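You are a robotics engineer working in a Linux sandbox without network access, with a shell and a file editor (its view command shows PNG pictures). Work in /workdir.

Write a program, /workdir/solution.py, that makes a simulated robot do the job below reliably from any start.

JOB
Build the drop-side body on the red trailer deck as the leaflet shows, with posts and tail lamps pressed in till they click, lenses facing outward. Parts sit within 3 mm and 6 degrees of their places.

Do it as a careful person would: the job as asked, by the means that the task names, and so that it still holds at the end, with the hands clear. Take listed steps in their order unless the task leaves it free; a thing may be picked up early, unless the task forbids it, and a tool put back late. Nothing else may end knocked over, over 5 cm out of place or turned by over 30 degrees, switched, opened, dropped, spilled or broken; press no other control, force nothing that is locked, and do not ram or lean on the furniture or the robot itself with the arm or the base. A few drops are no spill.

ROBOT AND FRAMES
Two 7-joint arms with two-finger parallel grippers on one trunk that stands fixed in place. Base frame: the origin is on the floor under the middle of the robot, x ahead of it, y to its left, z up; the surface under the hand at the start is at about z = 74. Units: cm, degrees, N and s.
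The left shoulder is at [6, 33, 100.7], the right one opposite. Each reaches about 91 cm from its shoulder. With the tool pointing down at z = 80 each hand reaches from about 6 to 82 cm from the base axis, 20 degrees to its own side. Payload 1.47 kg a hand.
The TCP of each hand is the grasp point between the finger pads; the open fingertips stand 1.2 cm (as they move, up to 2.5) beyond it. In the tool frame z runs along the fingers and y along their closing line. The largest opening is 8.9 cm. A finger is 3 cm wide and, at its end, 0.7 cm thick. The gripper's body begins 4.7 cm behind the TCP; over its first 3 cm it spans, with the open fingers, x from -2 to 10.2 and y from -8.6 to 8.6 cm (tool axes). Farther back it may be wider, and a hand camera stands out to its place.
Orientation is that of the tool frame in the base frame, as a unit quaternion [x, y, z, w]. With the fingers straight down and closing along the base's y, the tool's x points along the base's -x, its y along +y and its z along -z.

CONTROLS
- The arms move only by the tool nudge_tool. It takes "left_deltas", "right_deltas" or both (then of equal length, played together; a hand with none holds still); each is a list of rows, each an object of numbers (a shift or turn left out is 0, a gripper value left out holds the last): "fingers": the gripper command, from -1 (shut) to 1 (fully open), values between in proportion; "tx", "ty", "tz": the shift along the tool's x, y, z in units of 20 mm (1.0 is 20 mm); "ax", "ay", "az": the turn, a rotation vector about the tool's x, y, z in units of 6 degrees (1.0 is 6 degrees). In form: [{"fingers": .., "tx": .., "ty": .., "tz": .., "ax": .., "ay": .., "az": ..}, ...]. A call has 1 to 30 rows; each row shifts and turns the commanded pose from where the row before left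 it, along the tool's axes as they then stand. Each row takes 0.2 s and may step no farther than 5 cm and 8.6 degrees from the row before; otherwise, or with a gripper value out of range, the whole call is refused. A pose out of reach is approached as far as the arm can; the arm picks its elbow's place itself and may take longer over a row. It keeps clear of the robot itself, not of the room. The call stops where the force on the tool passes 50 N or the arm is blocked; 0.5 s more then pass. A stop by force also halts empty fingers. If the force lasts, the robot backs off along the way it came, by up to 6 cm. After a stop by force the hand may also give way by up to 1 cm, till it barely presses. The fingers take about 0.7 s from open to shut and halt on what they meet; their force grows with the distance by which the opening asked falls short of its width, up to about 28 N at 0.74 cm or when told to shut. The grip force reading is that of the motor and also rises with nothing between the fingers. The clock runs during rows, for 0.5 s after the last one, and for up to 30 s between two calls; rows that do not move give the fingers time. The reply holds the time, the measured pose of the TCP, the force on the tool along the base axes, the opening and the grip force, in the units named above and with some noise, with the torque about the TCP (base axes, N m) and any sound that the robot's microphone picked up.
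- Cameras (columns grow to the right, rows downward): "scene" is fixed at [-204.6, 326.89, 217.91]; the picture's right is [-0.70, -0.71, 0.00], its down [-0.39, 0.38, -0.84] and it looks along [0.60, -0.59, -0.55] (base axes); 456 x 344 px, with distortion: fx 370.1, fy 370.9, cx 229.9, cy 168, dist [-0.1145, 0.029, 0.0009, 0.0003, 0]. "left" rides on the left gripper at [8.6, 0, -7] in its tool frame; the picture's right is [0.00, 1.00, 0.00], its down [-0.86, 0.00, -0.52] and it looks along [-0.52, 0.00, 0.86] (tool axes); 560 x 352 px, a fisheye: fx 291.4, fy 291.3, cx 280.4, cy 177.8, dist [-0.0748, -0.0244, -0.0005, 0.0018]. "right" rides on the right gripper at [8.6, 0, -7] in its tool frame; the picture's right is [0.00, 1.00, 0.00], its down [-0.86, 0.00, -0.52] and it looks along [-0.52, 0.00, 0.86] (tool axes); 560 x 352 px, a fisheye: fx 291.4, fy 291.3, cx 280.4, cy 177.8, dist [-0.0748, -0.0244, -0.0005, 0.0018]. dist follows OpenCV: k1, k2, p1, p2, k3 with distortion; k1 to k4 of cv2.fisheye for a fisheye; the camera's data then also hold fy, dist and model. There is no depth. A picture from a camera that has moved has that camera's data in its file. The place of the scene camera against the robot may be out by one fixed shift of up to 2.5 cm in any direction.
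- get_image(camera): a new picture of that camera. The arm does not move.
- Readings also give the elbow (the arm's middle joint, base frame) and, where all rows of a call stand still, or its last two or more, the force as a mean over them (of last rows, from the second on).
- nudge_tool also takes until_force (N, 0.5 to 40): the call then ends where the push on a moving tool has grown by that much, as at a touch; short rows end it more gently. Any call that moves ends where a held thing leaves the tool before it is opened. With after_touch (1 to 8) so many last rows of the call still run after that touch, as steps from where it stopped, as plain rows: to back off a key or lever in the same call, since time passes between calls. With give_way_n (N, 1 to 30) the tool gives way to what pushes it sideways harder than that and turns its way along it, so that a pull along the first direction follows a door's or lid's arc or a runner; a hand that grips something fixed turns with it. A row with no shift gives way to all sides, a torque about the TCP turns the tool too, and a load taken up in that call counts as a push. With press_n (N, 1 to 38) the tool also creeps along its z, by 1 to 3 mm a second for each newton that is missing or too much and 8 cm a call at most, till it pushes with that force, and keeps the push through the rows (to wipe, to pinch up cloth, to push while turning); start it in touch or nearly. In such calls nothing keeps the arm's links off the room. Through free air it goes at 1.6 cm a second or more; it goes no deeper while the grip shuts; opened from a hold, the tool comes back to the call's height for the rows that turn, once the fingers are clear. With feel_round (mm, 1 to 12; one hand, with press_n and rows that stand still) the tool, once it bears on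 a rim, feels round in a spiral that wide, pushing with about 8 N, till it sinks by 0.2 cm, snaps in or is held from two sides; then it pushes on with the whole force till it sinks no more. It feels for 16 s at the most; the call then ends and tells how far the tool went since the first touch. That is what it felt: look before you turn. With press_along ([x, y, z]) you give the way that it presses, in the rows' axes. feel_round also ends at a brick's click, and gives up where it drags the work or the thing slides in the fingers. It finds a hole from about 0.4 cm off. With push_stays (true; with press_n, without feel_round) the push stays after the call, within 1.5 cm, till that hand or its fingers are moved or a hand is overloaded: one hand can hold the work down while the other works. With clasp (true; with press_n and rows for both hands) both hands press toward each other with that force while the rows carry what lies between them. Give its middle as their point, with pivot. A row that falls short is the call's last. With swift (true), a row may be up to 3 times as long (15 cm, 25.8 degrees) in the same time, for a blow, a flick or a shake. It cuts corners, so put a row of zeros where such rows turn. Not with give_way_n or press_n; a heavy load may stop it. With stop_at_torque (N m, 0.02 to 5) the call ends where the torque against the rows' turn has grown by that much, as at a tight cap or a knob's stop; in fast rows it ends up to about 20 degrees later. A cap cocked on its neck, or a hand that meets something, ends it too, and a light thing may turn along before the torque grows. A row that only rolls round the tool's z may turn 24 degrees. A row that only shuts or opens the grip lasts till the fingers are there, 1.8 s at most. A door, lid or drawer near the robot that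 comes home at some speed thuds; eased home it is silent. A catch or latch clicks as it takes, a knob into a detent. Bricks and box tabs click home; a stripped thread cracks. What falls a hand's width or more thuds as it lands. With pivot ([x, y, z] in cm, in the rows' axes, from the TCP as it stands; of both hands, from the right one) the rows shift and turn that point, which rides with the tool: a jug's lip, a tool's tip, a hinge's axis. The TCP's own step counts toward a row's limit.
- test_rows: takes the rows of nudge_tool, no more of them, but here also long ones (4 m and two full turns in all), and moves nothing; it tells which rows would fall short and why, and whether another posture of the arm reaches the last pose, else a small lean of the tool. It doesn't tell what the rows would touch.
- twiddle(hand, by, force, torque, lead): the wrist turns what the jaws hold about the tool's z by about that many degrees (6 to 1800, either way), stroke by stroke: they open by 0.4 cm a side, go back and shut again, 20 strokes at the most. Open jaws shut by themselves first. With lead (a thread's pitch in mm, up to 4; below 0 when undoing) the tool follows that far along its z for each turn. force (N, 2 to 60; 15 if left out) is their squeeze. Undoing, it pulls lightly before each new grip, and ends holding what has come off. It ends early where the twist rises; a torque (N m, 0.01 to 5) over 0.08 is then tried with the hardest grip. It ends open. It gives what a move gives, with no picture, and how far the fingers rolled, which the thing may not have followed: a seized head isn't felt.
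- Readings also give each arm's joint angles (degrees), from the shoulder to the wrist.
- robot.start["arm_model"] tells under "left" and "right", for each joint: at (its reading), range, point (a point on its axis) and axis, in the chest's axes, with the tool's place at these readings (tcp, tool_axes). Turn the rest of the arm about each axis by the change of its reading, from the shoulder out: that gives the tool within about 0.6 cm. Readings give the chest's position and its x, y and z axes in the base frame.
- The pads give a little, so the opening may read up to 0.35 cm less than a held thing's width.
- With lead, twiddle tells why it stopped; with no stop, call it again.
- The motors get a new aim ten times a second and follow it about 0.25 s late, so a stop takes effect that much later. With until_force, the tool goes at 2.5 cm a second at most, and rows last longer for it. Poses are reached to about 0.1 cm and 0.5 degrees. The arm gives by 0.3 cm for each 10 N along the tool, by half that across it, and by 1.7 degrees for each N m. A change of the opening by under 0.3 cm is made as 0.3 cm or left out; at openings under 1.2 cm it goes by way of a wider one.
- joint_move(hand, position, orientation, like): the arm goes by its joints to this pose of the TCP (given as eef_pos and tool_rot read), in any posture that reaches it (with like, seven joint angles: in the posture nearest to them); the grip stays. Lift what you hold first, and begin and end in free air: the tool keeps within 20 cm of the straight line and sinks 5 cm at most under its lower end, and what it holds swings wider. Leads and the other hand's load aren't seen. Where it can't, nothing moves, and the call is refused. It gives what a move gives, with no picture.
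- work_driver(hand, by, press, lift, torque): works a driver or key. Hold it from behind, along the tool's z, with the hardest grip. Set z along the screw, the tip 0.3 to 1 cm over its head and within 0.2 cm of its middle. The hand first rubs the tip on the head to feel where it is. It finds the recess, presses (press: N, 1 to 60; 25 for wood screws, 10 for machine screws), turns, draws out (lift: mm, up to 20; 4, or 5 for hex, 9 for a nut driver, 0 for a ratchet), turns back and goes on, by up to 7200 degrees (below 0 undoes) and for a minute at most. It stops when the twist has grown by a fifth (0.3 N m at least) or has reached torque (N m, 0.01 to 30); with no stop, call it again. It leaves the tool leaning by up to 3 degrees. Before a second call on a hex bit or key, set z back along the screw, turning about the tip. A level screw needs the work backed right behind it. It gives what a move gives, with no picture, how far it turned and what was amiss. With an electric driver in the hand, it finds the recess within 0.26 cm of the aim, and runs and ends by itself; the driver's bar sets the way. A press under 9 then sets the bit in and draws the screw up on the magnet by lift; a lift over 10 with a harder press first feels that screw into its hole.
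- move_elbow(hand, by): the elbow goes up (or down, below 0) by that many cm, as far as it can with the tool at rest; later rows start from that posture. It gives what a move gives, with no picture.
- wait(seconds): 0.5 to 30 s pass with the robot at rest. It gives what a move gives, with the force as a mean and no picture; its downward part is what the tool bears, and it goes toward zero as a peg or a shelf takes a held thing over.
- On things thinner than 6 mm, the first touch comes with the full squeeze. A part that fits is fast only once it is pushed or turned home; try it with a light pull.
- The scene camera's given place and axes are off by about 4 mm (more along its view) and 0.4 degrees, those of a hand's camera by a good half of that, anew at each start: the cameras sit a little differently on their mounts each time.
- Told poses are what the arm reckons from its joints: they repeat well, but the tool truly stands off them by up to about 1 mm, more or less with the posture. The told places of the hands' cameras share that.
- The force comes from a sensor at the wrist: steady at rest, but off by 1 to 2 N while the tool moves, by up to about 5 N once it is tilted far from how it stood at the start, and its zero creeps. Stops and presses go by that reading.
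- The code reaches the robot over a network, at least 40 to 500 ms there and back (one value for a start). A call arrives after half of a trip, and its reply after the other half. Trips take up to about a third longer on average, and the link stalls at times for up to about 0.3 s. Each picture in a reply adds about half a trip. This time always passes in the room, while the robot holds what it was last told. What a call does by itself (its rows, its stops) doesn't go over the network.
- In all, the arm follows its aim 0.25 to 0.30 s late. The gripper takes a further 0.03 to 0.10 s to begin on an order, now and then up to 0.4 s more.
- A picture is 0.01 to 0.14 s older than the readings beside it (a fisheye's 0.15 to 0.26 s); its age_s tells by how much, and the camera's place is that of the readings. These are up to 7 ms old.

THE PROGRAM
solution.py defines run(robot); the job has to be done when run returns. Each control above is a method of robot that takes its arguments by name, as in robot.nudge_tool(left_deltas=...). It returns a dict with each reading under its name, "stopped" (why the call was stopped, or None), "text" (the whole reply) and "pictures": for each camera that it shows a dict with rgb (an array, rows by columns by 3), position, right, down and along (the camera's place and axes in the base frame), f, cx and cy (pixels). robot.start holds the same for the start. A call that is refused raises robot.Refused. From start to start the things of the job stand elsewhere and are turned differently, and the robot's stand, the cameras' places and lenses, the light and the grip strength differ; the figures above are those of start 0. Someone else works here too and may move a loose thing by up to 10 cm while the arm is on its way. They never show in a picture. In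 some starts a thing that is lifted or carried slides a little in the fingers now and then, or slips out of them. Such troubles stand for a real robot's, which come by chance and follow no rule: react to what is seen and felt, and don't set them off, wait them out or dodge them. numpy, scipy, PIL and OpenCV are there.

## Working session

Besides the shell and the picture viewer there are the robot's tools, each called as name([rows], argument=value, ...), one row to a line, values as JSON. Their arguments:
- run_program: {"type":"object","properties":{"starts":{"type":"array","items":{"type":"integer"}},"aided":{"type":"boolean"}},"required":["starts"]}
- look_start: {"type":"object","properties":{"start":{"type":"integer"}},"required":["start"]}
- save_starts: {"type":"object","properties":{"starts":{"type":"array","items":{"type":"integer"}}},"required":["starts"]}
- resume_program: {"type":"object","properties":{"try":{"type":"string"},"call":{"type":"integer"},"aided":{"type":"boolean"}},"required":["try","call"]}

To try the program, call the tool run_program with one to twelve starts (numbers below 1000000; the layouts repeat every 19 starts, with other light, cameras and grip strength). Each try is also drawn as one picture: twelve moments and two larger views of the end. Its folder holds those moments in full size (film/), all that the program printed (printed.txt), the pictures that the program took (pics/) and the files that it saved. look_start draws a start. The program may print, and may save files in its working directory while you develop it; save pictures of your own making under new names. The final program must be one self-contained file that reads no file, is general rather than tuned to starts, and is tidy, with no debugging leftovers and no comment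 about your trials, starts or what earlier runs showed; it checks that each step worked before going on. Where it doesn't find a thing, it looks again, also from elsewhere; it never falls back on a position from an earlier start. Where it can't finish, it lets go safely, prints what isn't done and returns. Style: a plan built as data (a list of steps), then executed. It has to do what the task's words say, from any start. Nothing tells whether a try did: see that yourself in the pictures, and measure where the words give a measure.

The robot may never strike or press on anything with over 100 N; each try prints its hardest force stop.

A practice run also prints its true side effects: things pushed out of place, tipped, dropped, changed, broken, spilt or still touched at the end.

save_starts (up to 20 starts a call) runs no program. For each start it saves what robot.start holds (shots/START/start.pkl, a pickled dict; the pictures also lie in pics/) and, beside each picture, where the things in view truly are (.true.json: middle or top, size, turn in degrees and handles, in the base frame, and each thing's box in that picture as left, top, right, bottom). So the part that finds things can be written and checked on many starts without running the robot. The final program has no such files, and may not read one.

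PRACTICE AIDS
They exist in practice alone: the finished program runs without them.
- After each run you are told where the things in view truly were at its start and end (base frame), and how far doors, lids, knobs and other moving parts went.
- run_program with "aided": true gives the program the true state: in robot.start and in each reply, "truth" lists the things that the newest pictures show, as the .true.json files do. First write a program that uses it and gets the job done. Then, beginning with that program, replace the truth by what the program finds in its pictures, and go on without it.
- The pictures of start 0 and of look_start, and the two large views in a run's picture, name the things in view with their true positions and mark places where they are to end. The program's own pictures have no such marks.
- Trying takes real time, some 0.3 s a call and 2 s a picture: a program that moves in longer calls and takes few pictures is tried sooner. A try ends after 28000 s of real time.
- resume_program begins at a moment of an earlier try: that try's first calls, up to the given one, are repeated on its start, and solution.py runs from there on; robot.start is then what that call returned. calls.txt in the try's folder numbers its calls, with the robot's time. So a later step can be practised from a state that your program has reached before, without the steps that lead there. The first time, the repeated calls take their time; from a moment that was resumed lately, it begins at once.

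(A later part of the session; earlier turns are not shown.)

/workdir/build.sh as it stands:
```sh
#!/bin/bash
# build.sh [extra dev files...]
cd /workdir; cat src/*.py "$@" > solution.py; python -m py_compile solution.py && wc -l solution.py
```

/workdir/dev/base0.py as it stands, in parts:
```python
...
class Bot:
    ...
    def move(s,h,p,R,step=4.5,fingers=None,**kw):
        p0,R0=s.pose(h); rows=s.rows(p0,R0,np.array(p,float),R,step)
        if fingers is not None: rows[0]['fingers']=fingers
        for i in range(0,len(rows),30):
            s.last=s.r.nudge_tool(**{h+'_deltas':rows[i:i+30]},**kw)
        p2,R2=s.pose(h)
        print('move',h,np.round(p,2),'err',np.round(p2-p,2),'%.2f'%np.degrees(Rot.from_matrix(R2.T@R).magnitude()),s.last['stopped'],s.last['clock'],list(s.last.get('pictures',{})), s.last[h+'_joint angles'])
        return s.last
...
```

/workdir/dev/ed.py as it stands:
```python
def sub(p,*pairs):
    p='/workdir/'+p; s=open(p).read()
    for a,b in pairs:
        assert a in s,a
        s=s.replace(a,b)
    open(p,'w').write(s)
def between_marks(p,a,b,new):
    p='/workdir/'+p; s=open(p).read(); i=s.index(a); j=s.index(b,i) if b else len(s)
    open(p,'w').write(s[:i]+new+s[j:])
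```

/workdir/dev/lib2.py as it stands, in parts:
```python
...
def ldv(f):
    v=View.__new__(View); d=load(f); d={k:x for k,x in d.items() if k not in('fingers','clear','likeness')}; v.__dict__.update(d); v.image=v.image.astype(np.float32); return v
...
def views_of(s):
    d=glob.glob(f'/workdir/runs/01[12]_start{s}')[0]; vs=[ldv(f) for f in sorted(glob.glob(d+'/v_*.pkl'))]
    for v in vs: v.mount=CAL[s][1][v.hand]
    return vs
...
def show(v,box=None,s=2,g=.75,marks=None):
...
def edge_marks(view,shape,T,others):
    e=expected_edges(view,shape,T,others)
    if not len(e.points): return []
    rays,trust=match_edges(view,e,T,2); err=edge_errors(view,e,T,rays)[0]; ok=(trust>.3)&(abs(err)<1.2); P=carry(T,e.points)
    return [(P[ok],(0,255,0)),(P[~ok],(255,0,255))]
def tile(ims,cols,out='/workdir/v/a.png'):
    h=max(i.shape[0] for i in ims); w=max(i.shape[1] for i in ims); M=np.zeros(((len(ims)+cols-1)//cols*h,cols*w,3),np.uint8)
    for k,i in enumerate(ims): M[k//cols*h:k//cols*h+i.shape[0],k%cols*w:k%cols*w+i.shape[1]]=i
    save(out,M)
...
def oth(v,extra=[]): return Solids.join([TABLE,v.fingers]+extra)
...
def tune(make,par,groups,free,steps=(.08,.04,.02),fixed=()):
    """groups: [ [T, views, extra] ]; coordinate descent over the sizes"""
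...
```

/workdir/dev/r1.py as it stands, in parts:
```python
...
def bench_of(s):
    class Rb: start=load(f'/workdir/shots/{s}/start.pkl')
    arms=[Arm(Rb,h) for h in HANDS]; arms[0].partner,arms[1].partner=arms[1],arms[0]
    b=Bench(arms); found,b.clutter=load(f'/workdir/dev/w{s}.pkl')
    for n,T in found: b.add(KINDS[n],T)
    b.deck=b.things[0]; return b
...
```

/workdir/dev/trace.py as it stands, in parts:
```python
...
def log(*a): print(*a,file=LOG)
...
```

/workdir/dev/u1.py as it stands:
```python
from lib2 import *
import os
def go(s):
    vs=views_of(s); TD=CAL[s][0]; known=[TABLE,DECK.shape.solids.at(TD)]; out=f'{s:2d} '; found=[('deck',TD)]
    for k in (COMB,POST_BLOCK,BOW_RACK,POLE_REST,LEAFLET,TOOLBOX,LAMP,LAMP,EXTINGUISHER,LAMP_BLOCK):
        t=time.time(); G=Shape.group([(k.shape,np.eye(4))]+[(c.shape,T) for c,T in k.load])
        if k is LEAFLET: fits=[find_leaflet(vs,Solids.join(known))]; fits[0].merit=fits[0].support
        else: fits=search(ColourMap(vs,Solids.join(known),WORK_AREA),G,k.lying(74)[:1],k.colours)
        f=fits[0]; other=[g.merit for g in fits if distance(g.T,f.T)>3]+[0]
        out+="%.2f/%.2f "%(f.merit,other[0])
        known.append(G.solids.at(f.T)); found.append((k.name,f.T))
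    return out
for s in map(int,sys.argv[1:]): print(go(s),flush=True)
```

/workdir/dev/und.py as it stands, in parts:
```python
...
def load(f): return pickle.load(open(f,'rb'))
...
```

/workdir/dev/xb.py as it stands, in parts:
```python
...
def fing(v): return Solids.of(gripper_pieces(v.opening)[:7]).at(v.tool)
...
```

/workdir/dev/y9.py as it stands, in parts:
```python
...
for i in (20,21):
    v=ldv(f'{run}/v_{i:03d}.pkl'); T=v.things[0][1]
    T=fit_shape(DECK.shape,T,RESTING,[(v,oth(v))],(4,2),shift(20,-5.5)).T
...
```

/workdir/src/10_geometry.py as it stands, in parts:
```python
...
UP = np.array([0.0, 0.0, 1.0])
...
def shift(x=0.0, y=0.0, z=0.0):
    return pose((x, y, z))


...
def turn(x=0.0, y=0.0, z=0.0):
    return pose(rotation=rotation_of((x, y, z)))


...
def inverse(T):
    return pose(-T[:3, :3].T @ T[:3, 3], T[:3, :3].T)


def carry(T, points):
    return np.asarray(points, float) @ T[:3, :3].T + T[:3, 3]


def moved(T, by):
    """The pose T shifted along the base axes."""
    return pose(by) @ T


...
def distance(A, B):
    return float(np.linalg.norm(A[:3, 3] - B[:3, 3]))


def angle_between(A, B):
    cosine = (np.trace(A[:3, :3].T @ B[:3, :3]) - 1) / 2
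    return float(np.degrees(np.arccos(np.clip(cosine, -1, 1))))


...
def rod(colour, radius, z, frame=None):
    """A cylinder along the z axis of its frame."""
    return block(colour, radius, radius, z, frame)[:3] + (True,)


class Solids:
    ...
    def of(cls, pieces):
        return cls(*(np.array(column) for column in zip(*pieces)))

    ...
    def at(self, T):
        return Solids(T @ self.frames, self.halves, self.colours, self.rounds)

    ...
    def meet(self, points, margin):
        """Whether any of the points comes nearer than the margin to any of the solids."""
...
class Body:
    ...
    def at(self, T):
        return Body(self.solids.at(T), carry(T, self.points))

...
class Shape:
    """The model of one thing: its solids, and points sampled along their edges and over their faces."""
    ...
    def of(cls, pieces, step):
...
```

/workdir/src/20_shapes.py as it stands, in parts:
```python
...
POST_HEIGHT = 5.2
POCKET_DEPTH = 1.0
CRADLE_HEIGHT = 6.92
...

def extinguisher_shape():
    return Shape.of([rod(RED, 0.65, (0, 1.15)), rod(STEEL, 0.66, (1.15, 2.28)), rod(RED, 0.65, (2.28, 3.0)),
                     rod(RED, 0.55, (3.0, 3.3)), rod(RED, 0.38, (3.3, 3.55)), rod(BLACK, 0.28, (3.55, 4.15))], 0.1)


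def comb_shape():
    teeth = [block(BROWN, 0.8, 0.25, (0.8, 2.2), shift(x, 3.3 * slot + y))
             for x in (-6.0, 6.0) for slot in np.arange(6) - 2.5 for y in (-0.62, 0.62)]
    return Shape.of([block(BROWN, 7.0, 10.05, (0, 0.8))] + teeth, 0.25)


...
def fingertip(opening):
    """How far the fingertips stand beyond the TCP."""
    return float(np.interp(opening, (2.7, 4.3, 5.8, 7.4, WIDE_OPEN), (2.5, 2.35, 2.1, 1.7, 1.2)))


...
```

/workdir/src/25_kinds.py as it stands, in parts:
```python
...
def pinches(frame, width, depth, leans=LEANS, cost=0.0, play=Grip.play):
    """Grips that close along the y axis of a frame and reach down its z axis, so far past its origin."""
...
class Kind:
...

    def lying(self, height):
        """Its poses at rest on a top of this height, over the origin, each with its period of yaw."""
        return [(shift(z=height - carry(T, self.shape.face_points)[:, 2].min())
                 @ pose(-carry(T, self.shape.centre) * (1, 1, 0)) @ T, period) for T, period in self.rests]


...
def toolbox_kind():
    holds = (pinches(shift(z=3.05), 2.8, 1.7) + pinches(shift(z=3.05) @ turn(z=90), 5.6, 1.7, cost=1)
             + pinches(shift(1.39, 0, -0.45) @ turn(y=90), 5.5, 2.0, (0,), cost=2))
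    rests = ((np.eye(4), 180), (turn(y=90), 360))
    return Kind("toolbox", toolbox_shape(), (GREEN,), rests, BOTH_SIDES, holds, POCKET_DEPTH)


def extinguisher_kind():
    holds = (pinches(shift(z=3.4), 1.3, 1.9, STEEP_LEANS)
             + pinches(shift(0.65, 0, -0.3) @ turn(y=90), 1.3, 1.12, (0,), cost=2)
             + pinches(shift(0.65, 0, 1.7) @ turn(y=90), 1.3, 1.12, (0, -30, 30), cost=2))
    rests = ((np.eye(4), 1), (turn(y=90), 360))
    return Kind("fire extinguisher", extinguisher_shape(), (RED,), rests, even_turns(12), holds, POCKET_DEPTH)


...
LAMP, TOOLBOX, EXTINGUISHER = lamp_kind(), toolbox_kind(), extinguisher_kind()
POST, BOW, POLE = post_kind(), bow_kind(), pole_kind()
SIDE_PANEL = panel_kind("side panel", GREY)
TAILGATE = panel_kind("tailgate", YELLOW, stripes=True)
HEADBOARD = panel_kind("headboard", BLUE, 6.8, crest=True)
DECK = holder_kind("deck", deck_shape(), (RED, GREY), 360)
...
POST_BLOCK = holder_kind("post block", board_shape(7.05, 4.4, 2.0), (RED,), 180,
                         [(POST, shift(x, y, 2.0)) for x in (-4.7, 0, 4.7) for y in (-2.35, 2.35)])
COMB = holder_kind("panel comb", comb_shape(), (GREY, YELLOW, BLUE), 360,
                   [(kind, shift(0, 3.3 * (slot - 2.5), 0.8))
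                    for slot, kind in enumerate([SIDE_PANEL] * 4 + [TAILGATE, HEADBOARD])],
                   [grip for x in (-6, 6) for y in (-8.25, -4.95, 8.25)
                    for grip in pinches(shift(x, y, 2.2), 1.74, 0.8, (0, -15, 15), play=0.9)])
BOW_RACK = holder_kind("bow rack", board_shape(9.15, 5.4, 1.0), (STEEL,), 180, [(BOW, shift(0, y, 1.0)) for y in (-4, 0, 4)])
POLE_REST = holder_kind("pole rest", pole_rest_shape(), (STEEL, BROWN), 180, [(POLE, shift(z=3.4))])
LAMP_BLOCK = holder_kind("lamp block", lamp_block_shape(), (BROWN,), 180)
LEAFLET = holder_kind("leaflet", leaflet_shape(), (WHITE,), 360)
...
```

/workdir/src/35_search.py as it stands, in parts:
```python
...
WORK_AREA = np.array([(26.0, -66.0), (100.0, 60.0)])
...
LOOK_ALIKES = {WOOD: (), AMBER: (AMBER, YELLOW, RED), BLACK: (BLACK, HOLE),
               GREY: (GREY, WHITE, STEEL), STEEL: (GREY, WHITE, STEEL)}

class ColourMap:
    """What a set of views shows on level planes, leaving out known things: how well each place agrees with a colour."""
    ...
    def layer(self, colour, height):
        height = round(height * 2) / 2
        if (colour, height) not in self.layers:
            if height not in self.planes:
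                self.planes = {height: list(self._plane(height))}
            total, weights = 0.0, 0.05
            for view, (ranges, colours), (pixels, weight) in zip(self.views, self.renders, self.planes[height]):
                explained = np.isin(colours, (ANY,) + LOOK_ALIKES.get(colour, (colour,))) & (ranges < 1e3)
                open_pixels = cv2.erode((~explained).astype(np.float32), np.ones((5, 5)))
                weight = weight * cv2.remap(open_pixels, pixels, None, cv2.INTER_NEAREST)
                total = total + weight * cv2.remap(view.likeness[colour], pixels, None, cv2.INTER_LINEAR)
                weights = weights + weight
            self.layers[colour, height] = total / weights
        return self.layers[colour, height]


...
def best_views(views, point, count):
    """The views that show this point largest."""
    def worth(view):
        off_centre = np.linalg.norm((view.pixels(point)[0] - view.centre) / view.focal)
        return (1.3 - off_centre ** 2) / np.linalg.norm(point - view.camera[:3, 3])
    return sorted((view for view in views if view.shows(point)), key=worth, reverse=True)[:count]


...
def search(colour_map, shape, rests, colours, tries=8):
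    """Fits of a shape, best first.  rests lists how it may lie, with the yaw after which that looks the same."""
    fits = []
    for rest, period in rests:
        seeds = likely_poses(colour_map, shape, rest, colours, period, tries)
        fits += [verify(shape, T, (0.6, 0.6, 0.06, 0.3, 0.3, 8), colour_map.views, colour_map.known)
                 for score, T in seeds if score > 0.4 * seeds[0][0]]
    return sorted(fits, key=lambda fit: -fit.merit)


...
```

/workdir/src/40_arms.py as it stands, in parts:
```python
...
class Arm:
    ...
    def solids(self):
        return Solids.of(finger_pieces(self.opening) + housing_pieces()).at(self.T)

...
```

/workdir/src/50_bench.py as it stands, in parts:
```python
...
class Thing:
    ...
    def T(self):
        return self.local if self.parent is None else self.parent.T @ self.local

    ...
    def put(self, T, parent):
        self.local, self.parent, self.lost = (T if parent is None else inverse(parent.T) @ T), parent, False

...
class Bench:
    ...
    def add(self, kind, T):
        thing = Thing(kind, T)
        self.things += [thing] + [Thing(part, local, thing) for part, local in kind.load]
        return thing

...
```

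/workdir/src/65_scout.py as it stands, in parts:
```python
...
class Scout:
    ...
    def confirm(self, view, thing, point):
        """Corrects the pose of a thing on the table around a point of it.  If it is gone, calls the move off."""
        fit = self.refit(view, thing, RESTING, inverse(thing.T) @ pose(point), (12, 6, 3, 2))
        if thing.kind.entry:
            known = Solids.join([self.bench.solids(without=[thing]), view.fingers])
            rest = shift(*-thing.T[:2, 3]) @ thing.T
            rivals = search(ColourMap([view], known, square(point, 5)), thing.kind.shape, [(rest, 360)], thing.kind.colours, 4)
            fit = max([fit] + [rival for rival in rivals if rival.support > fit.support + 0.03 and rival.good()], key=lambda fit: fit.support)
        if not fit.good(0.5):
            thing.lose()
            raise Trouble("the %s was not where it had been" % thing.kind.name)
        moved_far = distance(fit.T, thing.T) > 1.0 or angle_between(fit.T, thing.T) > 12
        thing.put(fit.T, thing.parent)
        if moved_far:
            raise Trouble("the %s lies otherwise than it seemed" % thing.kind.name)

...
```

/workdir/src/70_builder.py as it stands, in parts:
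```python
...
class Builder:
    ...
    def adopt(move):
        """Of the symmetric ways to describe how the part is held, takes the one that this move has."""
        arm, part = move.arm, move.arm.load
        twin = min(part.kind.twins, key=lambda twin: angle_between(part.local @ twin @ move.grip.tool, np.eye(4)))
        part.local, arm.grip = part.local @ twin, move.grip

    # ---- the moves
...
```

```bash
cd /workdir/dev && cat > y12.py <<'EOF'
from r1 import *
ims=[]
for s in (0,6,11,14):
    b=bench_of(s); vs=views_of(s); ex=[t for t in b.things if t.kind in(EXTINGUISHER,LAMP_BLOCK)]; K=b.solids(ex); S=EXTINGUISHER.shape
    fits=search(ColourMap(vs,K,WORK_AREA),S,EXTINGUISHER.lying(74)[:1],(RED,))
    f=[f for f in fits if distance(f.T,ex[0].T)>3][0]; print(s,f.T[:3,3],f.merit,f.support,f.amount,carry(inverse(b.deck.T),f.T[:3,3]))
    for v in (best_views(vs,f.T[:3,3],4)*4)[:4]:
        ims.append(show(v,(carry(f.T,S.centre),100,60),3.5,marks=edge_marks(v,S,f.T,oth(v,[K]))))
tile(ims,4)
EOF
OMP_NUM_THREADS=1 python y12.py
```

```text
0 [82.73 -0.59 74.  ] 0.2176972563091113 0.4445910857380971 45.13276713617395 [-5.46 20.31 -4.59]
6 [85.4  -1.51 74.  ] 0.19222839141649686 0.4226030545725182 42.8025702018054 [-2.01 20.69 -4.61]
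11 [80.75  1.2  74.  ] 0.2289109436148111 0.5015474682369939 39.60300160410859 [ 1.1  22.09 -4.58]
14 [82.77  7.66 74.  ] 0.1903192620561505 0.3729838679332452 37.96900331517251 [-7.41 20.88 -4.59]
```

View /workdir/v/a.png

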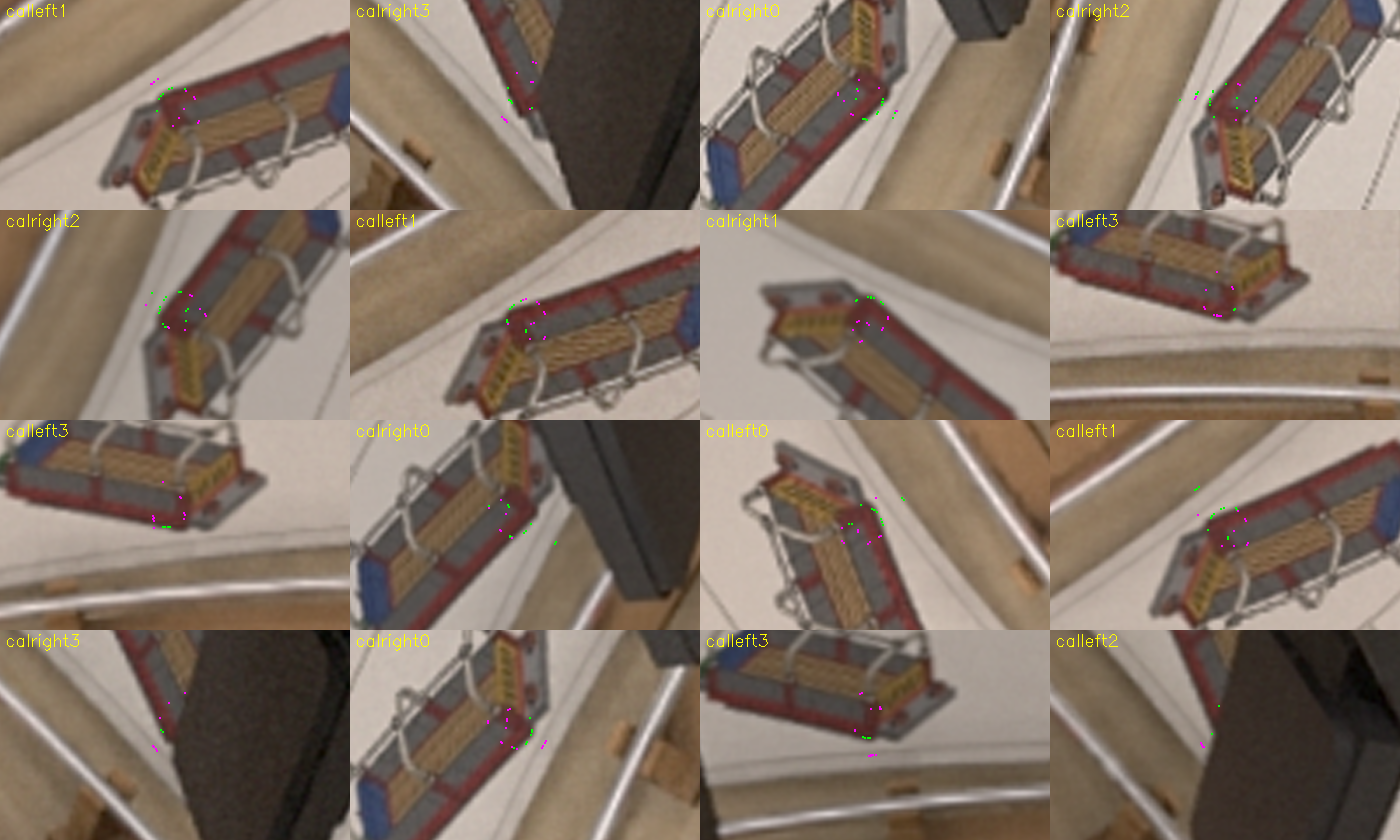

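```bash
cd /workdir/dev && python - <<'EOF'
from ed import *
sub('src/35_search.py',("np.isin(colours, (ANY,) + LOOK","np.isin(colours, (ANY, WHITE) + LOOK"),("GREY: (GREY, WHITE, STEEL), STEEL: (GREY, WHITE, STEEL)","GREY: (GREY, STEEL), STEEL: (GREY, STEEL)"),
("    return sorted(fits, key=lambda fit: -fit.merit)\n","""    possible = (fit for fit in fits if not colour_map.known.meet(carry(fit.T, shape.face_points), -0.45))
    return sorted(possible, key=lambda fit: -fit.merit)
"""))
EOF
cd ..; ./build.sh dev/trace.py; cd dev; export OMP_NUM_THREADS=1; (python u1.py 0 1 2 3 4 5 6 7 8 9 > /tmp/a &  python u1.py 10 11 12 13 14 15 16 17 18 > /tmp/b; wait); cat /tmp/a /tmp/b | awk '{print $1,$9,$10,$11}' | paste - - -
```

```text
2122 solution.py
0 0.47/0.07 0.22/0.08 0.81/0.21	1 0.40/0.07 0.25/0.00 0.70/0.24	2 0.32/0.10 0.19/0.00 0.72/0.00
3 0.35/0.09 0.18/0.03 0.72/0.21	4 0.46/0.09 0.21/0.03 0.69/0.23	5 0.26/0.10 0.15/0.08 0.79/0.24
6 0.39/0.12 0.16/0.03 0.73/0.16	7 0.27/0.10 0.15/0.00 0.65/0.24	8 0.21/0.08 0.15/0.00 0.67/0.22
9 0.40/0.08 0.20/0.00 0.83/0.24	10 0.33/0.08 0.24/0.09 0.88/0.27	11 0.41/0.10 0.20/0.01 0.74/0.14
12 0.33/0.09 0.16/0.00 0.64/0.24	13 0.29/0.11 0.22/0.00 0.73/0.15	14 0.34/0.09 0.21/0.03 0.74/0.00
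15 0.37/0.00 0.19/0.00 0.77/0.27	16 0.24/0.10 0.18/0.00 0.71/0.28	17 0.27/0.10 0.21/0.00 0.68/0.23
18 0.36/0.08 0.24/0.00 0.80/0.16		
```

run_program(starts=[3])

```text
start 3: the program ran to its end; ended at 378 s after 180 calls; force stops 0; side effects: none; picture: runs/016_start3/film.png
truly, at the start (base frame, cm): trailer deck middle [44.8, -4.8, 76.3], turned 88.0 degrees; side panel middle [59.8, 20.6, 77.1], turned -91.0 degrees; side panel middle [63.1, 20.5, 77.1], turned -91.0 degrees; side panel middle [66.4, 20.4, 77.1], turned -91.0 degrees; side panel middle [69.7, 20.4, 77.1], turned -91.0 degrees; striped tailgate middle [73.0, 20.3, 77.1], turned -91.0 degrees; headboard middle [76.3, 20.2, 78.2], turned -91.0 degrees; roof bow middle [48.6, -45.3, 79.0], turned -69.0 degrees; roof bow middle [52.3, -43.8, 79.0], turned -69.0 degrees; roof bow middle [56.0, -42.3, 79.0], turned -69.0 degrees; ridge pole middle [74.5, -10.6, 77.4], turned -94.0 degrees; model toolbox middle [53.8, 32.2, 75.5], turned -103.0 degrees; model fire extinguisher middle [67.1, 37.3, 76.1], turned -157.0 degrees; body post middle [74.6, -34.6, 78.5], turned -119.0 degrees; body post middle [78.8, -37.0, 78.5], turned -119.0 degrees; body post middle [72.2, -38.9, 78.5], turned -119.0 degrees
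truly, at the end (base frame, cm): trailer deck middle [44.8, -4.8, 76.3], turned 88.0 degrees; side panel middle [59.8, 20.6, 77.1], turned -91.0 degrees; side panel middle [63.1, 20.5, 77.1], turned -91.0 degrees; side panel middle [66.4, 20.4, 77.1], turned -91.0 degrees; side panel middle [69.7, 20.4, 77.1], turned -91.0 degrees; roof bow middle [48.6, -45.3, 79.0], turned -69.0 degrees; roof bow middle [52.3, -43.8, 79.0], turned -69.0 degrees; roof bow middle [56.0, -42.3, 79.0], turned -69.0 degrees; model toolbox middle [54.0, 32.4, 75.5], turned -102.0 degrees; model fire extinguisher middle [39.6, -24.1, 79.9], turned 61.0 degrees; tail lamp middle [40.1, 15.7, 79.0], turned 88.0 degrees; tail lamp middle [51.1, 15.3, 79.0], turned 88.0 degrees; pin board middle [52.3, -43.8, 74.9], turned -69.0 degrees; trailer wheel middle [56.5, 51.6, 79.0], turned -90.0 degrees; trailer wheel middle [56.5, 57.4, 79.0], turned -90.0 degrees
Trying again: the fire extinguisher lies otherwise than it seemed
Trying again: the fingers missed the toolbox
Trying again: the fingers missed the toolbox
Trying again: the fingers missed the toolbox
Trying again: the fingers missed the toolbox
Trying again: the fingers missed the toolbox
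Trying again: the fingers missed the toolbox
Trying again: the fingers missed the toolbox
Trying again: the fingers missed the toolbox
Stopped: the fingers missed the toolbox.
Not done: 1 x toolbox.
Not done: 6 x post.
Not done: 4 x side panel.
Not done: 1 x tailgate.
Not done: 1 x headboard.
Not done: 3 x roof bow.
Not done: 1 x ridge pole.
```

```bash
cd /workdir && cat > dev/lg.sh <<'EOF'
#!/bin/bash
# lg.sh run from to : log without plain travel lines
sed -n "${2:-1},${3:-99999}p" /workdir/runs/$1*/log.txt | grep -v -E "^   #[0-9]+ t[0-9]+ [lr] (swing|slide|slide u7) \[[^]]*\] e \[[^]]*\] [0-9.]+ F \[[^]]*\] w[0-9.]+ *$" | grep -v -E "resume at|fing[1-9]" | sed -E 's/; cp is now the measured one//; s/stopped in row [0-9]+ \((left|right)\)://; s/ t[0-9]+ / /; s/  +/ /g'
EOF
chmod +x dev/lg.sh; dev/lg.sh 016 28 215
```

```text
 #27 look l 012
 search (7, 4, 6) 0.44 0.21 0.12 [68.21 20.51 74.04] -91
 search (2,) 0.60 0.30 0.29 [74.39 -39.93 73.97] 61
 search (11,) 0.70 0.37 0.37 [52.27 -43.74 73.95] 112
 search (11, 1) 0.51 0.37 0.31 [74.65 -10.54 73.92] 86
 search (5,) 0.51 0.21 0.18 [53.94 32.48 73.99] 76
 search (2, 3, 9) 0.35 0.29 0.28 [67.11 3.40 74.50] -31
 search (2, 3, 9) 0.29 0.10 0.05 [60.22 42.89 74.50] 88
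 #29 look l 013
 #32 look l 014
 search (2, 3, 9) 0.61 0.07 [59.99 42.77 74.47] 178
 search (2,) 0.21 0.02 [67.14 37.39 74.00] -0
 #35 look l 015
 #37 look l 016
 search (2,) 0.29 [67.13 37.47 74.00] 0
 search (1,) 0.77 0.26 0.24 [54.18 23.11 73.98] 0
TAKE tail lamp left lean 0 at [59.99 42.77 74.50] real 72
 #41 look l 017
 fit tail lamp [0.05 0.10 -0.00 -0.00 -0.00 0.05] 0.81 41
 #43 l fing0.0 [60.85 42.52 76.66] e [0.00 -0.00 0.06] 0.2 F [0. 0. 2.] w3.40 
OFFER tail lamp left lean 43 at [42.00 0.19 84.39] real 80
 #48 look l 018
 fit tail lamp [-0.04 -0.00 -0.04 0.00 -0.22 0.01] 0.59 66
TAKE tail lamp right lean 47 at [42.00 0.19 84.39] real 87
 #51 look r 019
 fit tail lamp [-0.03 0.09 -0.00 0.00 0.01 0.16] 0.68 45
 #53 r fing0.0 [41.85 -2.34 86.58] e [0.01 -0.04 -0.02] 0.1 F [2. 0. 0.] w3.40 
SEAT tail lamp right lean 0 at [51.17 15.28 78.61] real 98
 #60 look r 020
 fit tail lamp [-0.01 -0.00 0.06 0.03 1.46 -0.00] 0.66 75
 fit deck [-0.14 -0.06 -0.05 0.01 -0.02 0.02] 0.95 338
 #62 r slide u5 [51.05 15.17 82.90] e [0.02 -0.02 1.58] 0.4 F [-0. -0. -0.] w3.40 UF 
 #63 r slide p8 [51.01 15.13 82.29] e [-0.02 -0.06 -0.61] 0.7 F [0. 0. 1.] w3.40 it sank and bears again, or is held from two sides 
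 inserted True [-0.02 -0.06 0.37]
 #64 r slide u26 [51.03 15.17 82.12] e [0.02 0.04 1.83] 0.3 F [-0. -0. -0.] w3.40 UF snap
TAKE tail lamp left lean 0 at [67.11 3.40 74.50] real 114
 #70 look l 021
 fit tail lamp [-0.13 -0.00 -0.00 -0.00 -0.00 -1.87] 0.73 53
 #72 l fing0.0 [67.65 3.94 76.67] e [0.01 -0.01 0.07] 0.3 F [0. 0. 0.] w3.40 
OFFER tail lamp left lean 43 at [42.00 0.19 84.39] real 124
 #77 look l 022
 fit tail lamp [-0.05 -0.00 -0.10 0.00 -1.63 0.02] 0.54 68
TAKE tail lamp right lean 47 at [42.00 0.19 84.39] real 130
 #79 look r 023
 fit tail lamp [-0.12 0.10 0.00 -0.01 -0.05 0.28] 0.71 46
 #81 r fing0.0 [41.91 -2.40 86.63] e [0.01 -0.05 0.01] 0.2 F [2. 0. 0.] w3.40 
SEAT tail lamp right lean 0 at [40.04 15.66 78.56] real 140
 #88 look r 024
 fit tail lamp [-0.03 -0.01 0.03 0.04 2.09 -0.00] 0.69 76
 fit deck [0.00 -0.01 -0.01 0.00 -0.00 -0.01] 0.84 378
 #90 r slide u5 [39.98 15.61 82.90] e [-0.06 -0.01 1.56] 0.2 F [-0. -0. -0.] w3.40 UF 
 #91 r slide p8 [40.08 15.60 82.17] e [0.04 -0.02 -0.74] 1.0 F [-0. 0. 2.] w3.40 it sank and bears again, or is held from two sides 
 inserted True [0.04 -0.02 0.23]
 #92 r slide u26 [40.08 15.66 82.05] e [0.00 0.06 1.88] 0.0 F [-1. -1. 2.] w3.40 UF 
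 #93 r slide u34 [40.08 15.67 81.78] e [0.00 0.07 1.73] 0.1 F [-10. -13. 28.] w3.40 snap
TAKE fire extinguisher left lean 0 at [67.13 37.47 74.00] real 163
 #101 look l 025
 fit fire extinguisher [0.20 -0.01 -0.00 0.00 0.00 -0.00] 0.71 36
 TROUBLE the fire extinguisher lies otherwise than it seemed
TAKE fire extinguisher left lean 0 at [67.35 37.48 74.00] real 170
 #105 look l 026
 fit fire extinguisher [-0.17 -0.17 -0.00 0.00 0.00 -0.00] 0.83 39
 #107 l fing0.0 [67.24 37.31 78.04] e [0.06 0.01 0.04] 0.2 F [ 0. -0. 0.] w1.36 
SEAT fire extinguisher left lean 0 at [39.43 -24.13 77.54] real 179
 #112 look l 027
 fit fire extinguisher [-0.12 -0.01 -0.09 0.01 -0.17 0.00] 0.60 60
 fit deck [0.30 0.11 0.04 0.00 -0.01 -0.05] 0.87 617
 #114 l slide u5 [39.66 -24.08 81.86] e [-0.08 -0.04 0.87] 0.4 F [-1. -0. 1.] w1.36 UF 
 inserted True [-0.08 -0.04 0.27]
 #117 look l 028
 fit deck [0.05 0.00 0.00 -0.02 0.00 0.05] 0.90 706
 fit fire extinguisher [0.14 0.04 -0.01 0.10 -0.23 0.00] 0.77 38
 misfit 0.15 0.3
TAKE toolbox left lean 15 at [53.94 32.48 74.00] real 191
 #121 look l 029
 fit toolbox [0.01 -0.22 0.00 -0.00 -0.00 0.57] 0.88 65
 #122 l slide u7 [54.14 32.64 79.95] e [0.21 0.45 1.80] 0.3 F [-0. -0. 3.] w3.52 UF 
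 TROUBLE the fingers missed the toolbox
TAKE toolbox left lean 15 at [53.95 32.26 74.00] real 200
 #128 look l 030
 fit toolbox [0.06 -0.07 0.01 0.00 -0.00 0.80] 0.83 58
 #129 l slide u7 [54.04 31.85 79.87] e [0.01 -0.43 1.72] 0.2 F [-1. 0. 0.] w4.40 UF 
 TROUBLE the fingers missed the toolbox
TAKE toolbox left lean 15 at [54.01 32.20 74.01] real 209
 #135 look l 031
 fit toolbox [0.23 0.04 -0.00 -0.00 -0.00 -0.36] 0.91 80
 #136 l slide u7 [54.42 32.53 79.88] e [0.19 0.37 1.73] 0.2 F [-0. -0. 1.] w4.40 UF 
 TROUBLE the fingers missed the toolbox
TAKE toolbox left lean 15 at [54.24 32.24 74.01] real 217
 #142 look l 032
 fit toolbox [-0.02 -0.08 -0.00 0.00 0.00 0.27] 0.90 78
 #143 l slide u7 [54.19 31.81 79.87] e [-0.05 -0.42 1.72] 0.3 F [-0. -0. 0.] w4.40 UF 
 TROUBLE the fingers missed the toolbox
TAKE toolbox left lean 15 at [54.23 32.16 74.01] real 225
```

```bash
cd /workdir && ls runs/016_start3/film | head -30; cd dev; cat > y13.py <<'EOF'
from lib2 import *
seen={}
for f in glob.glob('/workdir/shots/*/pics/*.true.json')+glob.glob('/workdir/runs/*/film/*.true.json'):
    j=json.load(open(f))
    for t in j['things']: seen.setdefault(t['name'],t)
for n,t in seen.items(): print(n,t.get('size'),t['centre'][2],[k for k in t if k not in('name','size','centre')] if n=='roof bow' else '')
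print(j.keys())
for k in (LAMP,TOOLBOX,EXTINGUISHER,POST,SIDE_PANEL,TAILGATE,HEADBOARD,BOW,POLE,COMB):
    bad=set()
    for g in k.grips:
        P=carry(inverse(g.tool),np.vstack([k.shape.edge_points,k.shape.face_points])); tip=fingertip(g.width)
        m=(abs(P[:,0])<1.45)&(P[:,2]<tip-.05)&(P[:,2]>tip-4.4)&(abs(P[:,1])<(g.opening/2+.7))
        w=(P[m,1].min(),P[m,1].max()) if m.any() else (0,0)
        if abs(w[1]-g.width/2)>.08 or abs(w[0]+g.width/2)>.08: bad.add((g.hold,g.width,round(w[0],2),round(w[1],2)))
    print(k.name,len(k.grips),[tuple(map(float,b)) for b in sorted(bad)][:40:4])
EOF
python y13.py
```

```text
00_0s.png
01_22s.png
02_49s.png
03_83s.png
04_105s.png
05_127s.png
06_161s.png
07_191s.png
08_224s.png
09_263s.png
10_330s.png
11_378s.png
trailer deck [43.4, 18.2, 4.6] 76.3 
side panel [15.1, 0.6, 4.6] 77.1 
striped tailgate [15.1, 0.6, 4.6] 77.1 
headboard [15.1, 0.6, 6.8] 78.2 
roof bow [17.4, 1.4, 8.0] 79.0 ['yaw', 'tilt', 'foot_top_z']
ridge pole [35.6, 1.2, 1.2] 77.4 
model toolbox [2.9, 5.7, 3.1] 75.5 
model fire extinguisher [1.4, 1.4, 4.3] 76.1 
body post [1.6, 1.6, 7.6] 78.5 
dict_keys(['time_s', 'things'])
tail lamp 78 []
toolbox 32 [(0.0, 2.8, -2.8, 2.8), (7.0, 2.8, -2.8, 2.8), (16.0, 5.6, -1.44, 1.44), (24.0, 5.6, -1.39, 1.39)]
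fire extinguisher 204 []
post 60 []
side panel 88 []
tailgate 88 []
headboard 92 []
roof bow 50 []
ridge pole 1656 [(44.0, 0.9, -0.59, 0.57), (44.0, 0.9, -0.57, 0.59), (44.0, 0.9, -0.54, 0.55), (45.0, 0.9, -0.58, 0.58), (45.0, 0.9, -0.55, 0.54)]
panel comb 36 []
```

```bash
cd /workdir/dev && cat > y14.py <<'EOF'
from lib2 import *
KINDS={k.name:k for k in (DECK,COMB,POST_BLOCK,BOW_RACK,POLE_REST,LEAFLET,TOOLBOX,LAMP,EXTINGUISHER,LAMP_BLOCK,POST,BOW,POLE,SIDE_PANEL,TAILGATE,HEADBOARD)}
run='/workdir/runs/016_start3'; groups=[]
for ids in ((15,16,25,26),(27,),(28,)):
    vs=[ldv(f'{run}/v_{i:03d}.pkl') for i in ids]; v=vs[-1]
    T=[T for n,T,p in v.things if n=='fire extinguisher'][0]
    if ids==(28,): T=moved(T,.2*UP)
    groups.append([T,vs,[KINDS[n].shape.solids.at(t) for n,t,p in v.things if n!='fire extinguisher']])
def make(r,b0,b1,h1,r2,h2,r3,h3,r4,h4):
    return Shape.of([rod(RED,r,(0,b0)),rod(STEEL,r+.01,(b0,b1)),rod(RED,r,(b1,h1)),rod(RED,r2,(h1,h2)),rod(RED,r3,(h2,h3)),rod(BLACK,r4,(h3,h4))],.1),np.eye(4)
par=dict(r=.67,b0=1.15,b1=2.28,h1=3.1,r2=.56,h2=3.4,r3=.38,h3=3.65,r4=.28,h4=4.28)
S=tune(make,par,groups,(.2,.2,.03,.3,.3,.01),steps=(.1,.05,.025),fixed=('h4',))
ims=[]
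for g in groups:
    T=g[3]; print(T[:3,3])
    for v in g[1]: ims.append(show(v,(carry(T,S.centre),100,110),4,marks=edge_marks(v,S,T,oth(v,g[2]))))
tile(ims[2:],4)
EOF
OMP_NUM_THREADS=1 python y14.py
```

```text
start 0.314
0.422 {'r': 0.57, 'b0': 1.25, 'b1': 2.38, 'h1': 3.2, 'r2': 0.56, 'h2': 3.4, 'r3': 0.38, 'h3': 3.75, 'r4': 0.28, 'h4': 4.28}
0.470 {'r': 0.62, 'b0': 1.3, 'b1': 2.43, 'h1': 3.2, 'r2': 0.56, 'h2': 3.4, 'r3': 0.43, 'h3': 3.75, 'r4': 0.28, 'h4': 4.28}
0.473 {'r': 0.62, 'b0': 1.3, 'b1': 2.43, 'h1': 3.2, 'r2': 0.56, 'h2': 3.375, 'r3': 0.43, 'h3': 3.75, 'r4': 0.28, 'h4': 4.28}
[67.27 37.43 74.  ]
[ 39.55 -23.96  80.32]
[ 39.85 -23.98  77.78]
```

View /workdir/v/a.png

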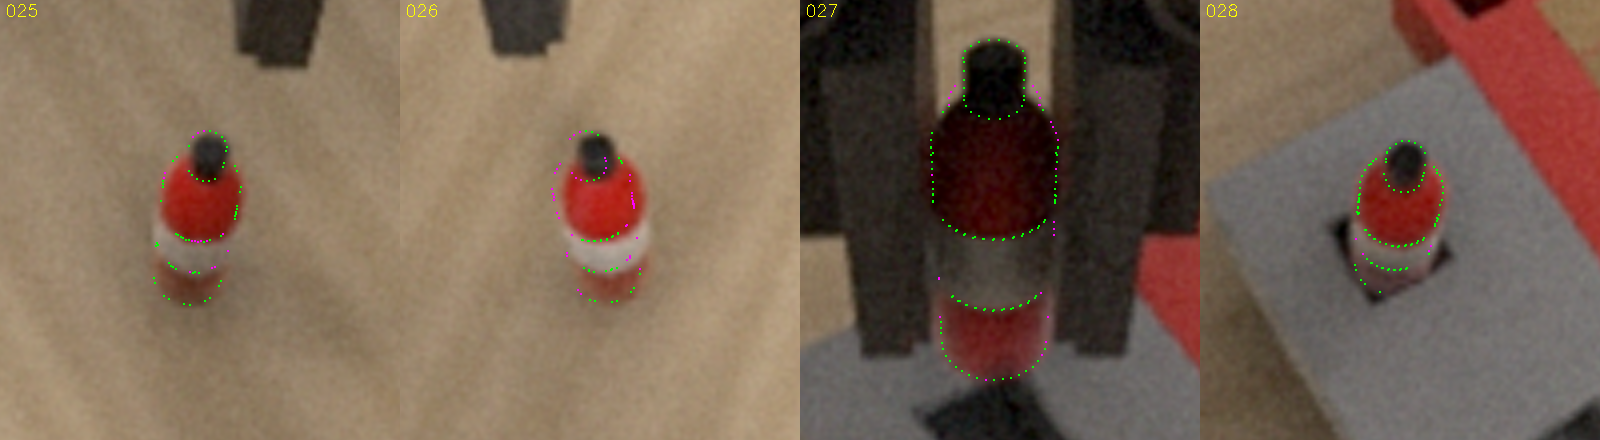

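```bash
cd /workdir/dev && python - <<'EOF'
from ed import *
between_marks('src/20_shapes.py','def extinguisher_shape','def comb_shape','''def extinguisher_shape():
    return Shape.of([rod(RED, 0.66, (0, 1.3)), rod(STEEL, 0.67, (1.3, 2.43)), rod(RED, 0.66, (2.43, 3.1)),
                     rod(RED, 0.56, (3.1, 3.4)), rod(RED, 0.4, (3.4, 3.7)), rod(BLACK, 0.28, (3.7, 4.28))], 0.1)


''')
sub('src/20_shapes.py',("POCKET_DEPTH = 1.0","POCKET_DEPTH = 0.82"))
sub('src/25_kinds.py',("holds = (pinches(shift(z=3.05), 2.8, 1.7) + pinches(shift(z=3.05) @ turn(z=90), 5.6, 1.7, cost=1)","holds = (pinches(shift(z=3.05) @ turn(z=90), 2.8, 1.7) + pinches(shift(z=3.05), 5.6, 1.7, cost=1)"),
("shift(z=3.4), 1.3, 1.9","shift(z=3.4), 1.35, 1.9"),("turn(y=90), 1.3, 1.12","turn(y=90), 1.35, 1.12"),
('''    def lying(self, height):''','''    def twin_near(self, T, other):
        """Of the poses in which the thing looks as it does at T, the one that is turned least from another."""
        return min((T @ twin for twin in self.twins), key=lambda T: angle_between(T, other))

    def lying(self, height):'''))
sub('src/65_scout.py',('''        moved_far = distance(fit.T, thing.T) > 1.0 or angle_between(fit.T, thing.T) > 12
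        thing.put(fit.T, thing.parent)
        if moved_far:
''','''        before, points = thing.T, thing.kind.shape.face_points
        thing.put(thing.kind.twin_near(fit.T, before), thing.parent)
        if np.linalg.norm(carry(thing.T, points) - carry(before, points), axis=1).max() > 1.0:
'''))
sub('src/70_builder.py',('''        twin = min(part.kind.twins, key=lambda twin: angle_between(part.local @ twin @ move.grip.tool, np.eye(4)))
        part.local, arm.grip = part.local @ twin, move.grip
''','''        part.local, arm.grip = part.kind.twin_near(part.local, inverse(move.grip.tool)), move.grip
'''))
EOF
cd ..; ./build.sh dev/trace.py; grep "resume at" runs/016_start3/log.txt | head -8; echo /workdir/runs/016_start3/s_0117.pkl > dev/resume.txt; sed -n 115,120p runs/016_start3/calls.txt | cut -c1-150
```

```text
2125 solution.py
== resume at 37
== resume at 66
== resume at 95
== resume at 101
== resume at 117
== resume at 124
== resume at 131
== resume at 138
115 253.2 s nudge_tool
116 255.3 s nudge_tool
117 255.5 s get_image
118 257.0 s nudge_tool
119 260.8 s joint_move
120 263.1 s nudge_tool
```

run_program(starts=[3])

```text
start 3: the program ran to its end; ended at 751 s after 355 calls; force stops 0; side effects: none; picture: runs/017_start3/film.png
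truly, at the start (base frame, cm): trailer deck middle [44.8, -4.8, 76.3], turned 88.0 degrees; side panel middle [59.8, 20.6, 77.1], turned -91.0 degrees; side panel middle [63.1, 20.5, 77.1], turned -91.0 degrees; side panel middle [66.4, 20.4, 77.1], turned -91.0 degrees; side panel middle [69.7, 20.4, 77.1], turned -91.0 degrees; striped tailgate middle [73.0, 20.3, 77.1], turned -91.0 degrees; headboard middle [76.3, 20.2, 78.2], turned -91.0 degrees; roof bow middle [48.6, -45.3, 79.0], turned -69.0 degrees; roof bow middle [52.3, -43.8, 79.0], turned -69.0 degrees; roof bow middle [56.0, -42.3, 79.0], turned -69.0 degrees; ridge pole middle [74.5, -10.6, 77.4], turned -94.0 degrees; model toolbox middle [53.8, 32.2, 75.5], turned -103.0 degrees; model fire extinguisher middle [67.1, 37.3, 76.1], turned -157.0 degrees; body post middle [74.6, -34.6, 78.5], turned -119.0 degrees; body post middle [78.8, -37.0, 78.5], turned -119.0 degrees; body post middle [72.2, -38.9, 78.5], turned -119.0 degrees
truly, at the end (base frame, cm): trailer deck middle [44.8, -4.8, 76.3], turned 88.0 degrees; side panel middle [52.5, -12.6, 80.9], turned -92.0 degrees; side panel middle [53.1, 3.4, 80.9], turned -92.0 degrees; side panel middle [37.2, 3.9, 80.9], turned -92.0 degrees; side panel middle [36.5, -12.0, 80.9], turned -92.0 degrees; striped tailgate middle [45.4, 11.7, 80.9], turned 178.0 degrees; headboard middle [76.3, 20.2, 78.2], turned -91.0 degrees; roof bow middle [48.6, -45.3, 79.0], turned -69.0 degrees; roof bow middle [52.3, -43.8, 79.0], turned -69.0 degrees; roof bow middle [56.0, -42.3, 79.0], turned -69.0 degrees; ridge pole middle [74.5, -10.6, 77.4], turned -94.0 degrees; model toolbox middle [46.5, -24.4, 79.3], turned -92.0 degrees; model fire extinguisher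 middle [39.6, -24.1, 79.9], turned -98.0 degrees; body post middle [53.4, 11.4, 81.1], turned -3.0 degrees; body post middle [36.2, -20.0, 81.1], turned 178.0 degrees; body post middle [52.8, -4.6, 81.1], turned -2.0 degrees
Trying again: the panel comb was not where it had been
Trying again: the panel comb was not where it had been
Trying again: the panel comb was not where it had been
Trying again: the panel comb was not where it had been
    result = _quantile(arr,
                       quantiles=q,
    ...<2 lines>...
                       out=out,
                       weights=wgt)
    slices_having_nans = np.isnan(arr[-1, ...])
                                  ~~~^^^^^^^^^
IndexError: index -1 is out of bounds for axis 0 with size 0
```

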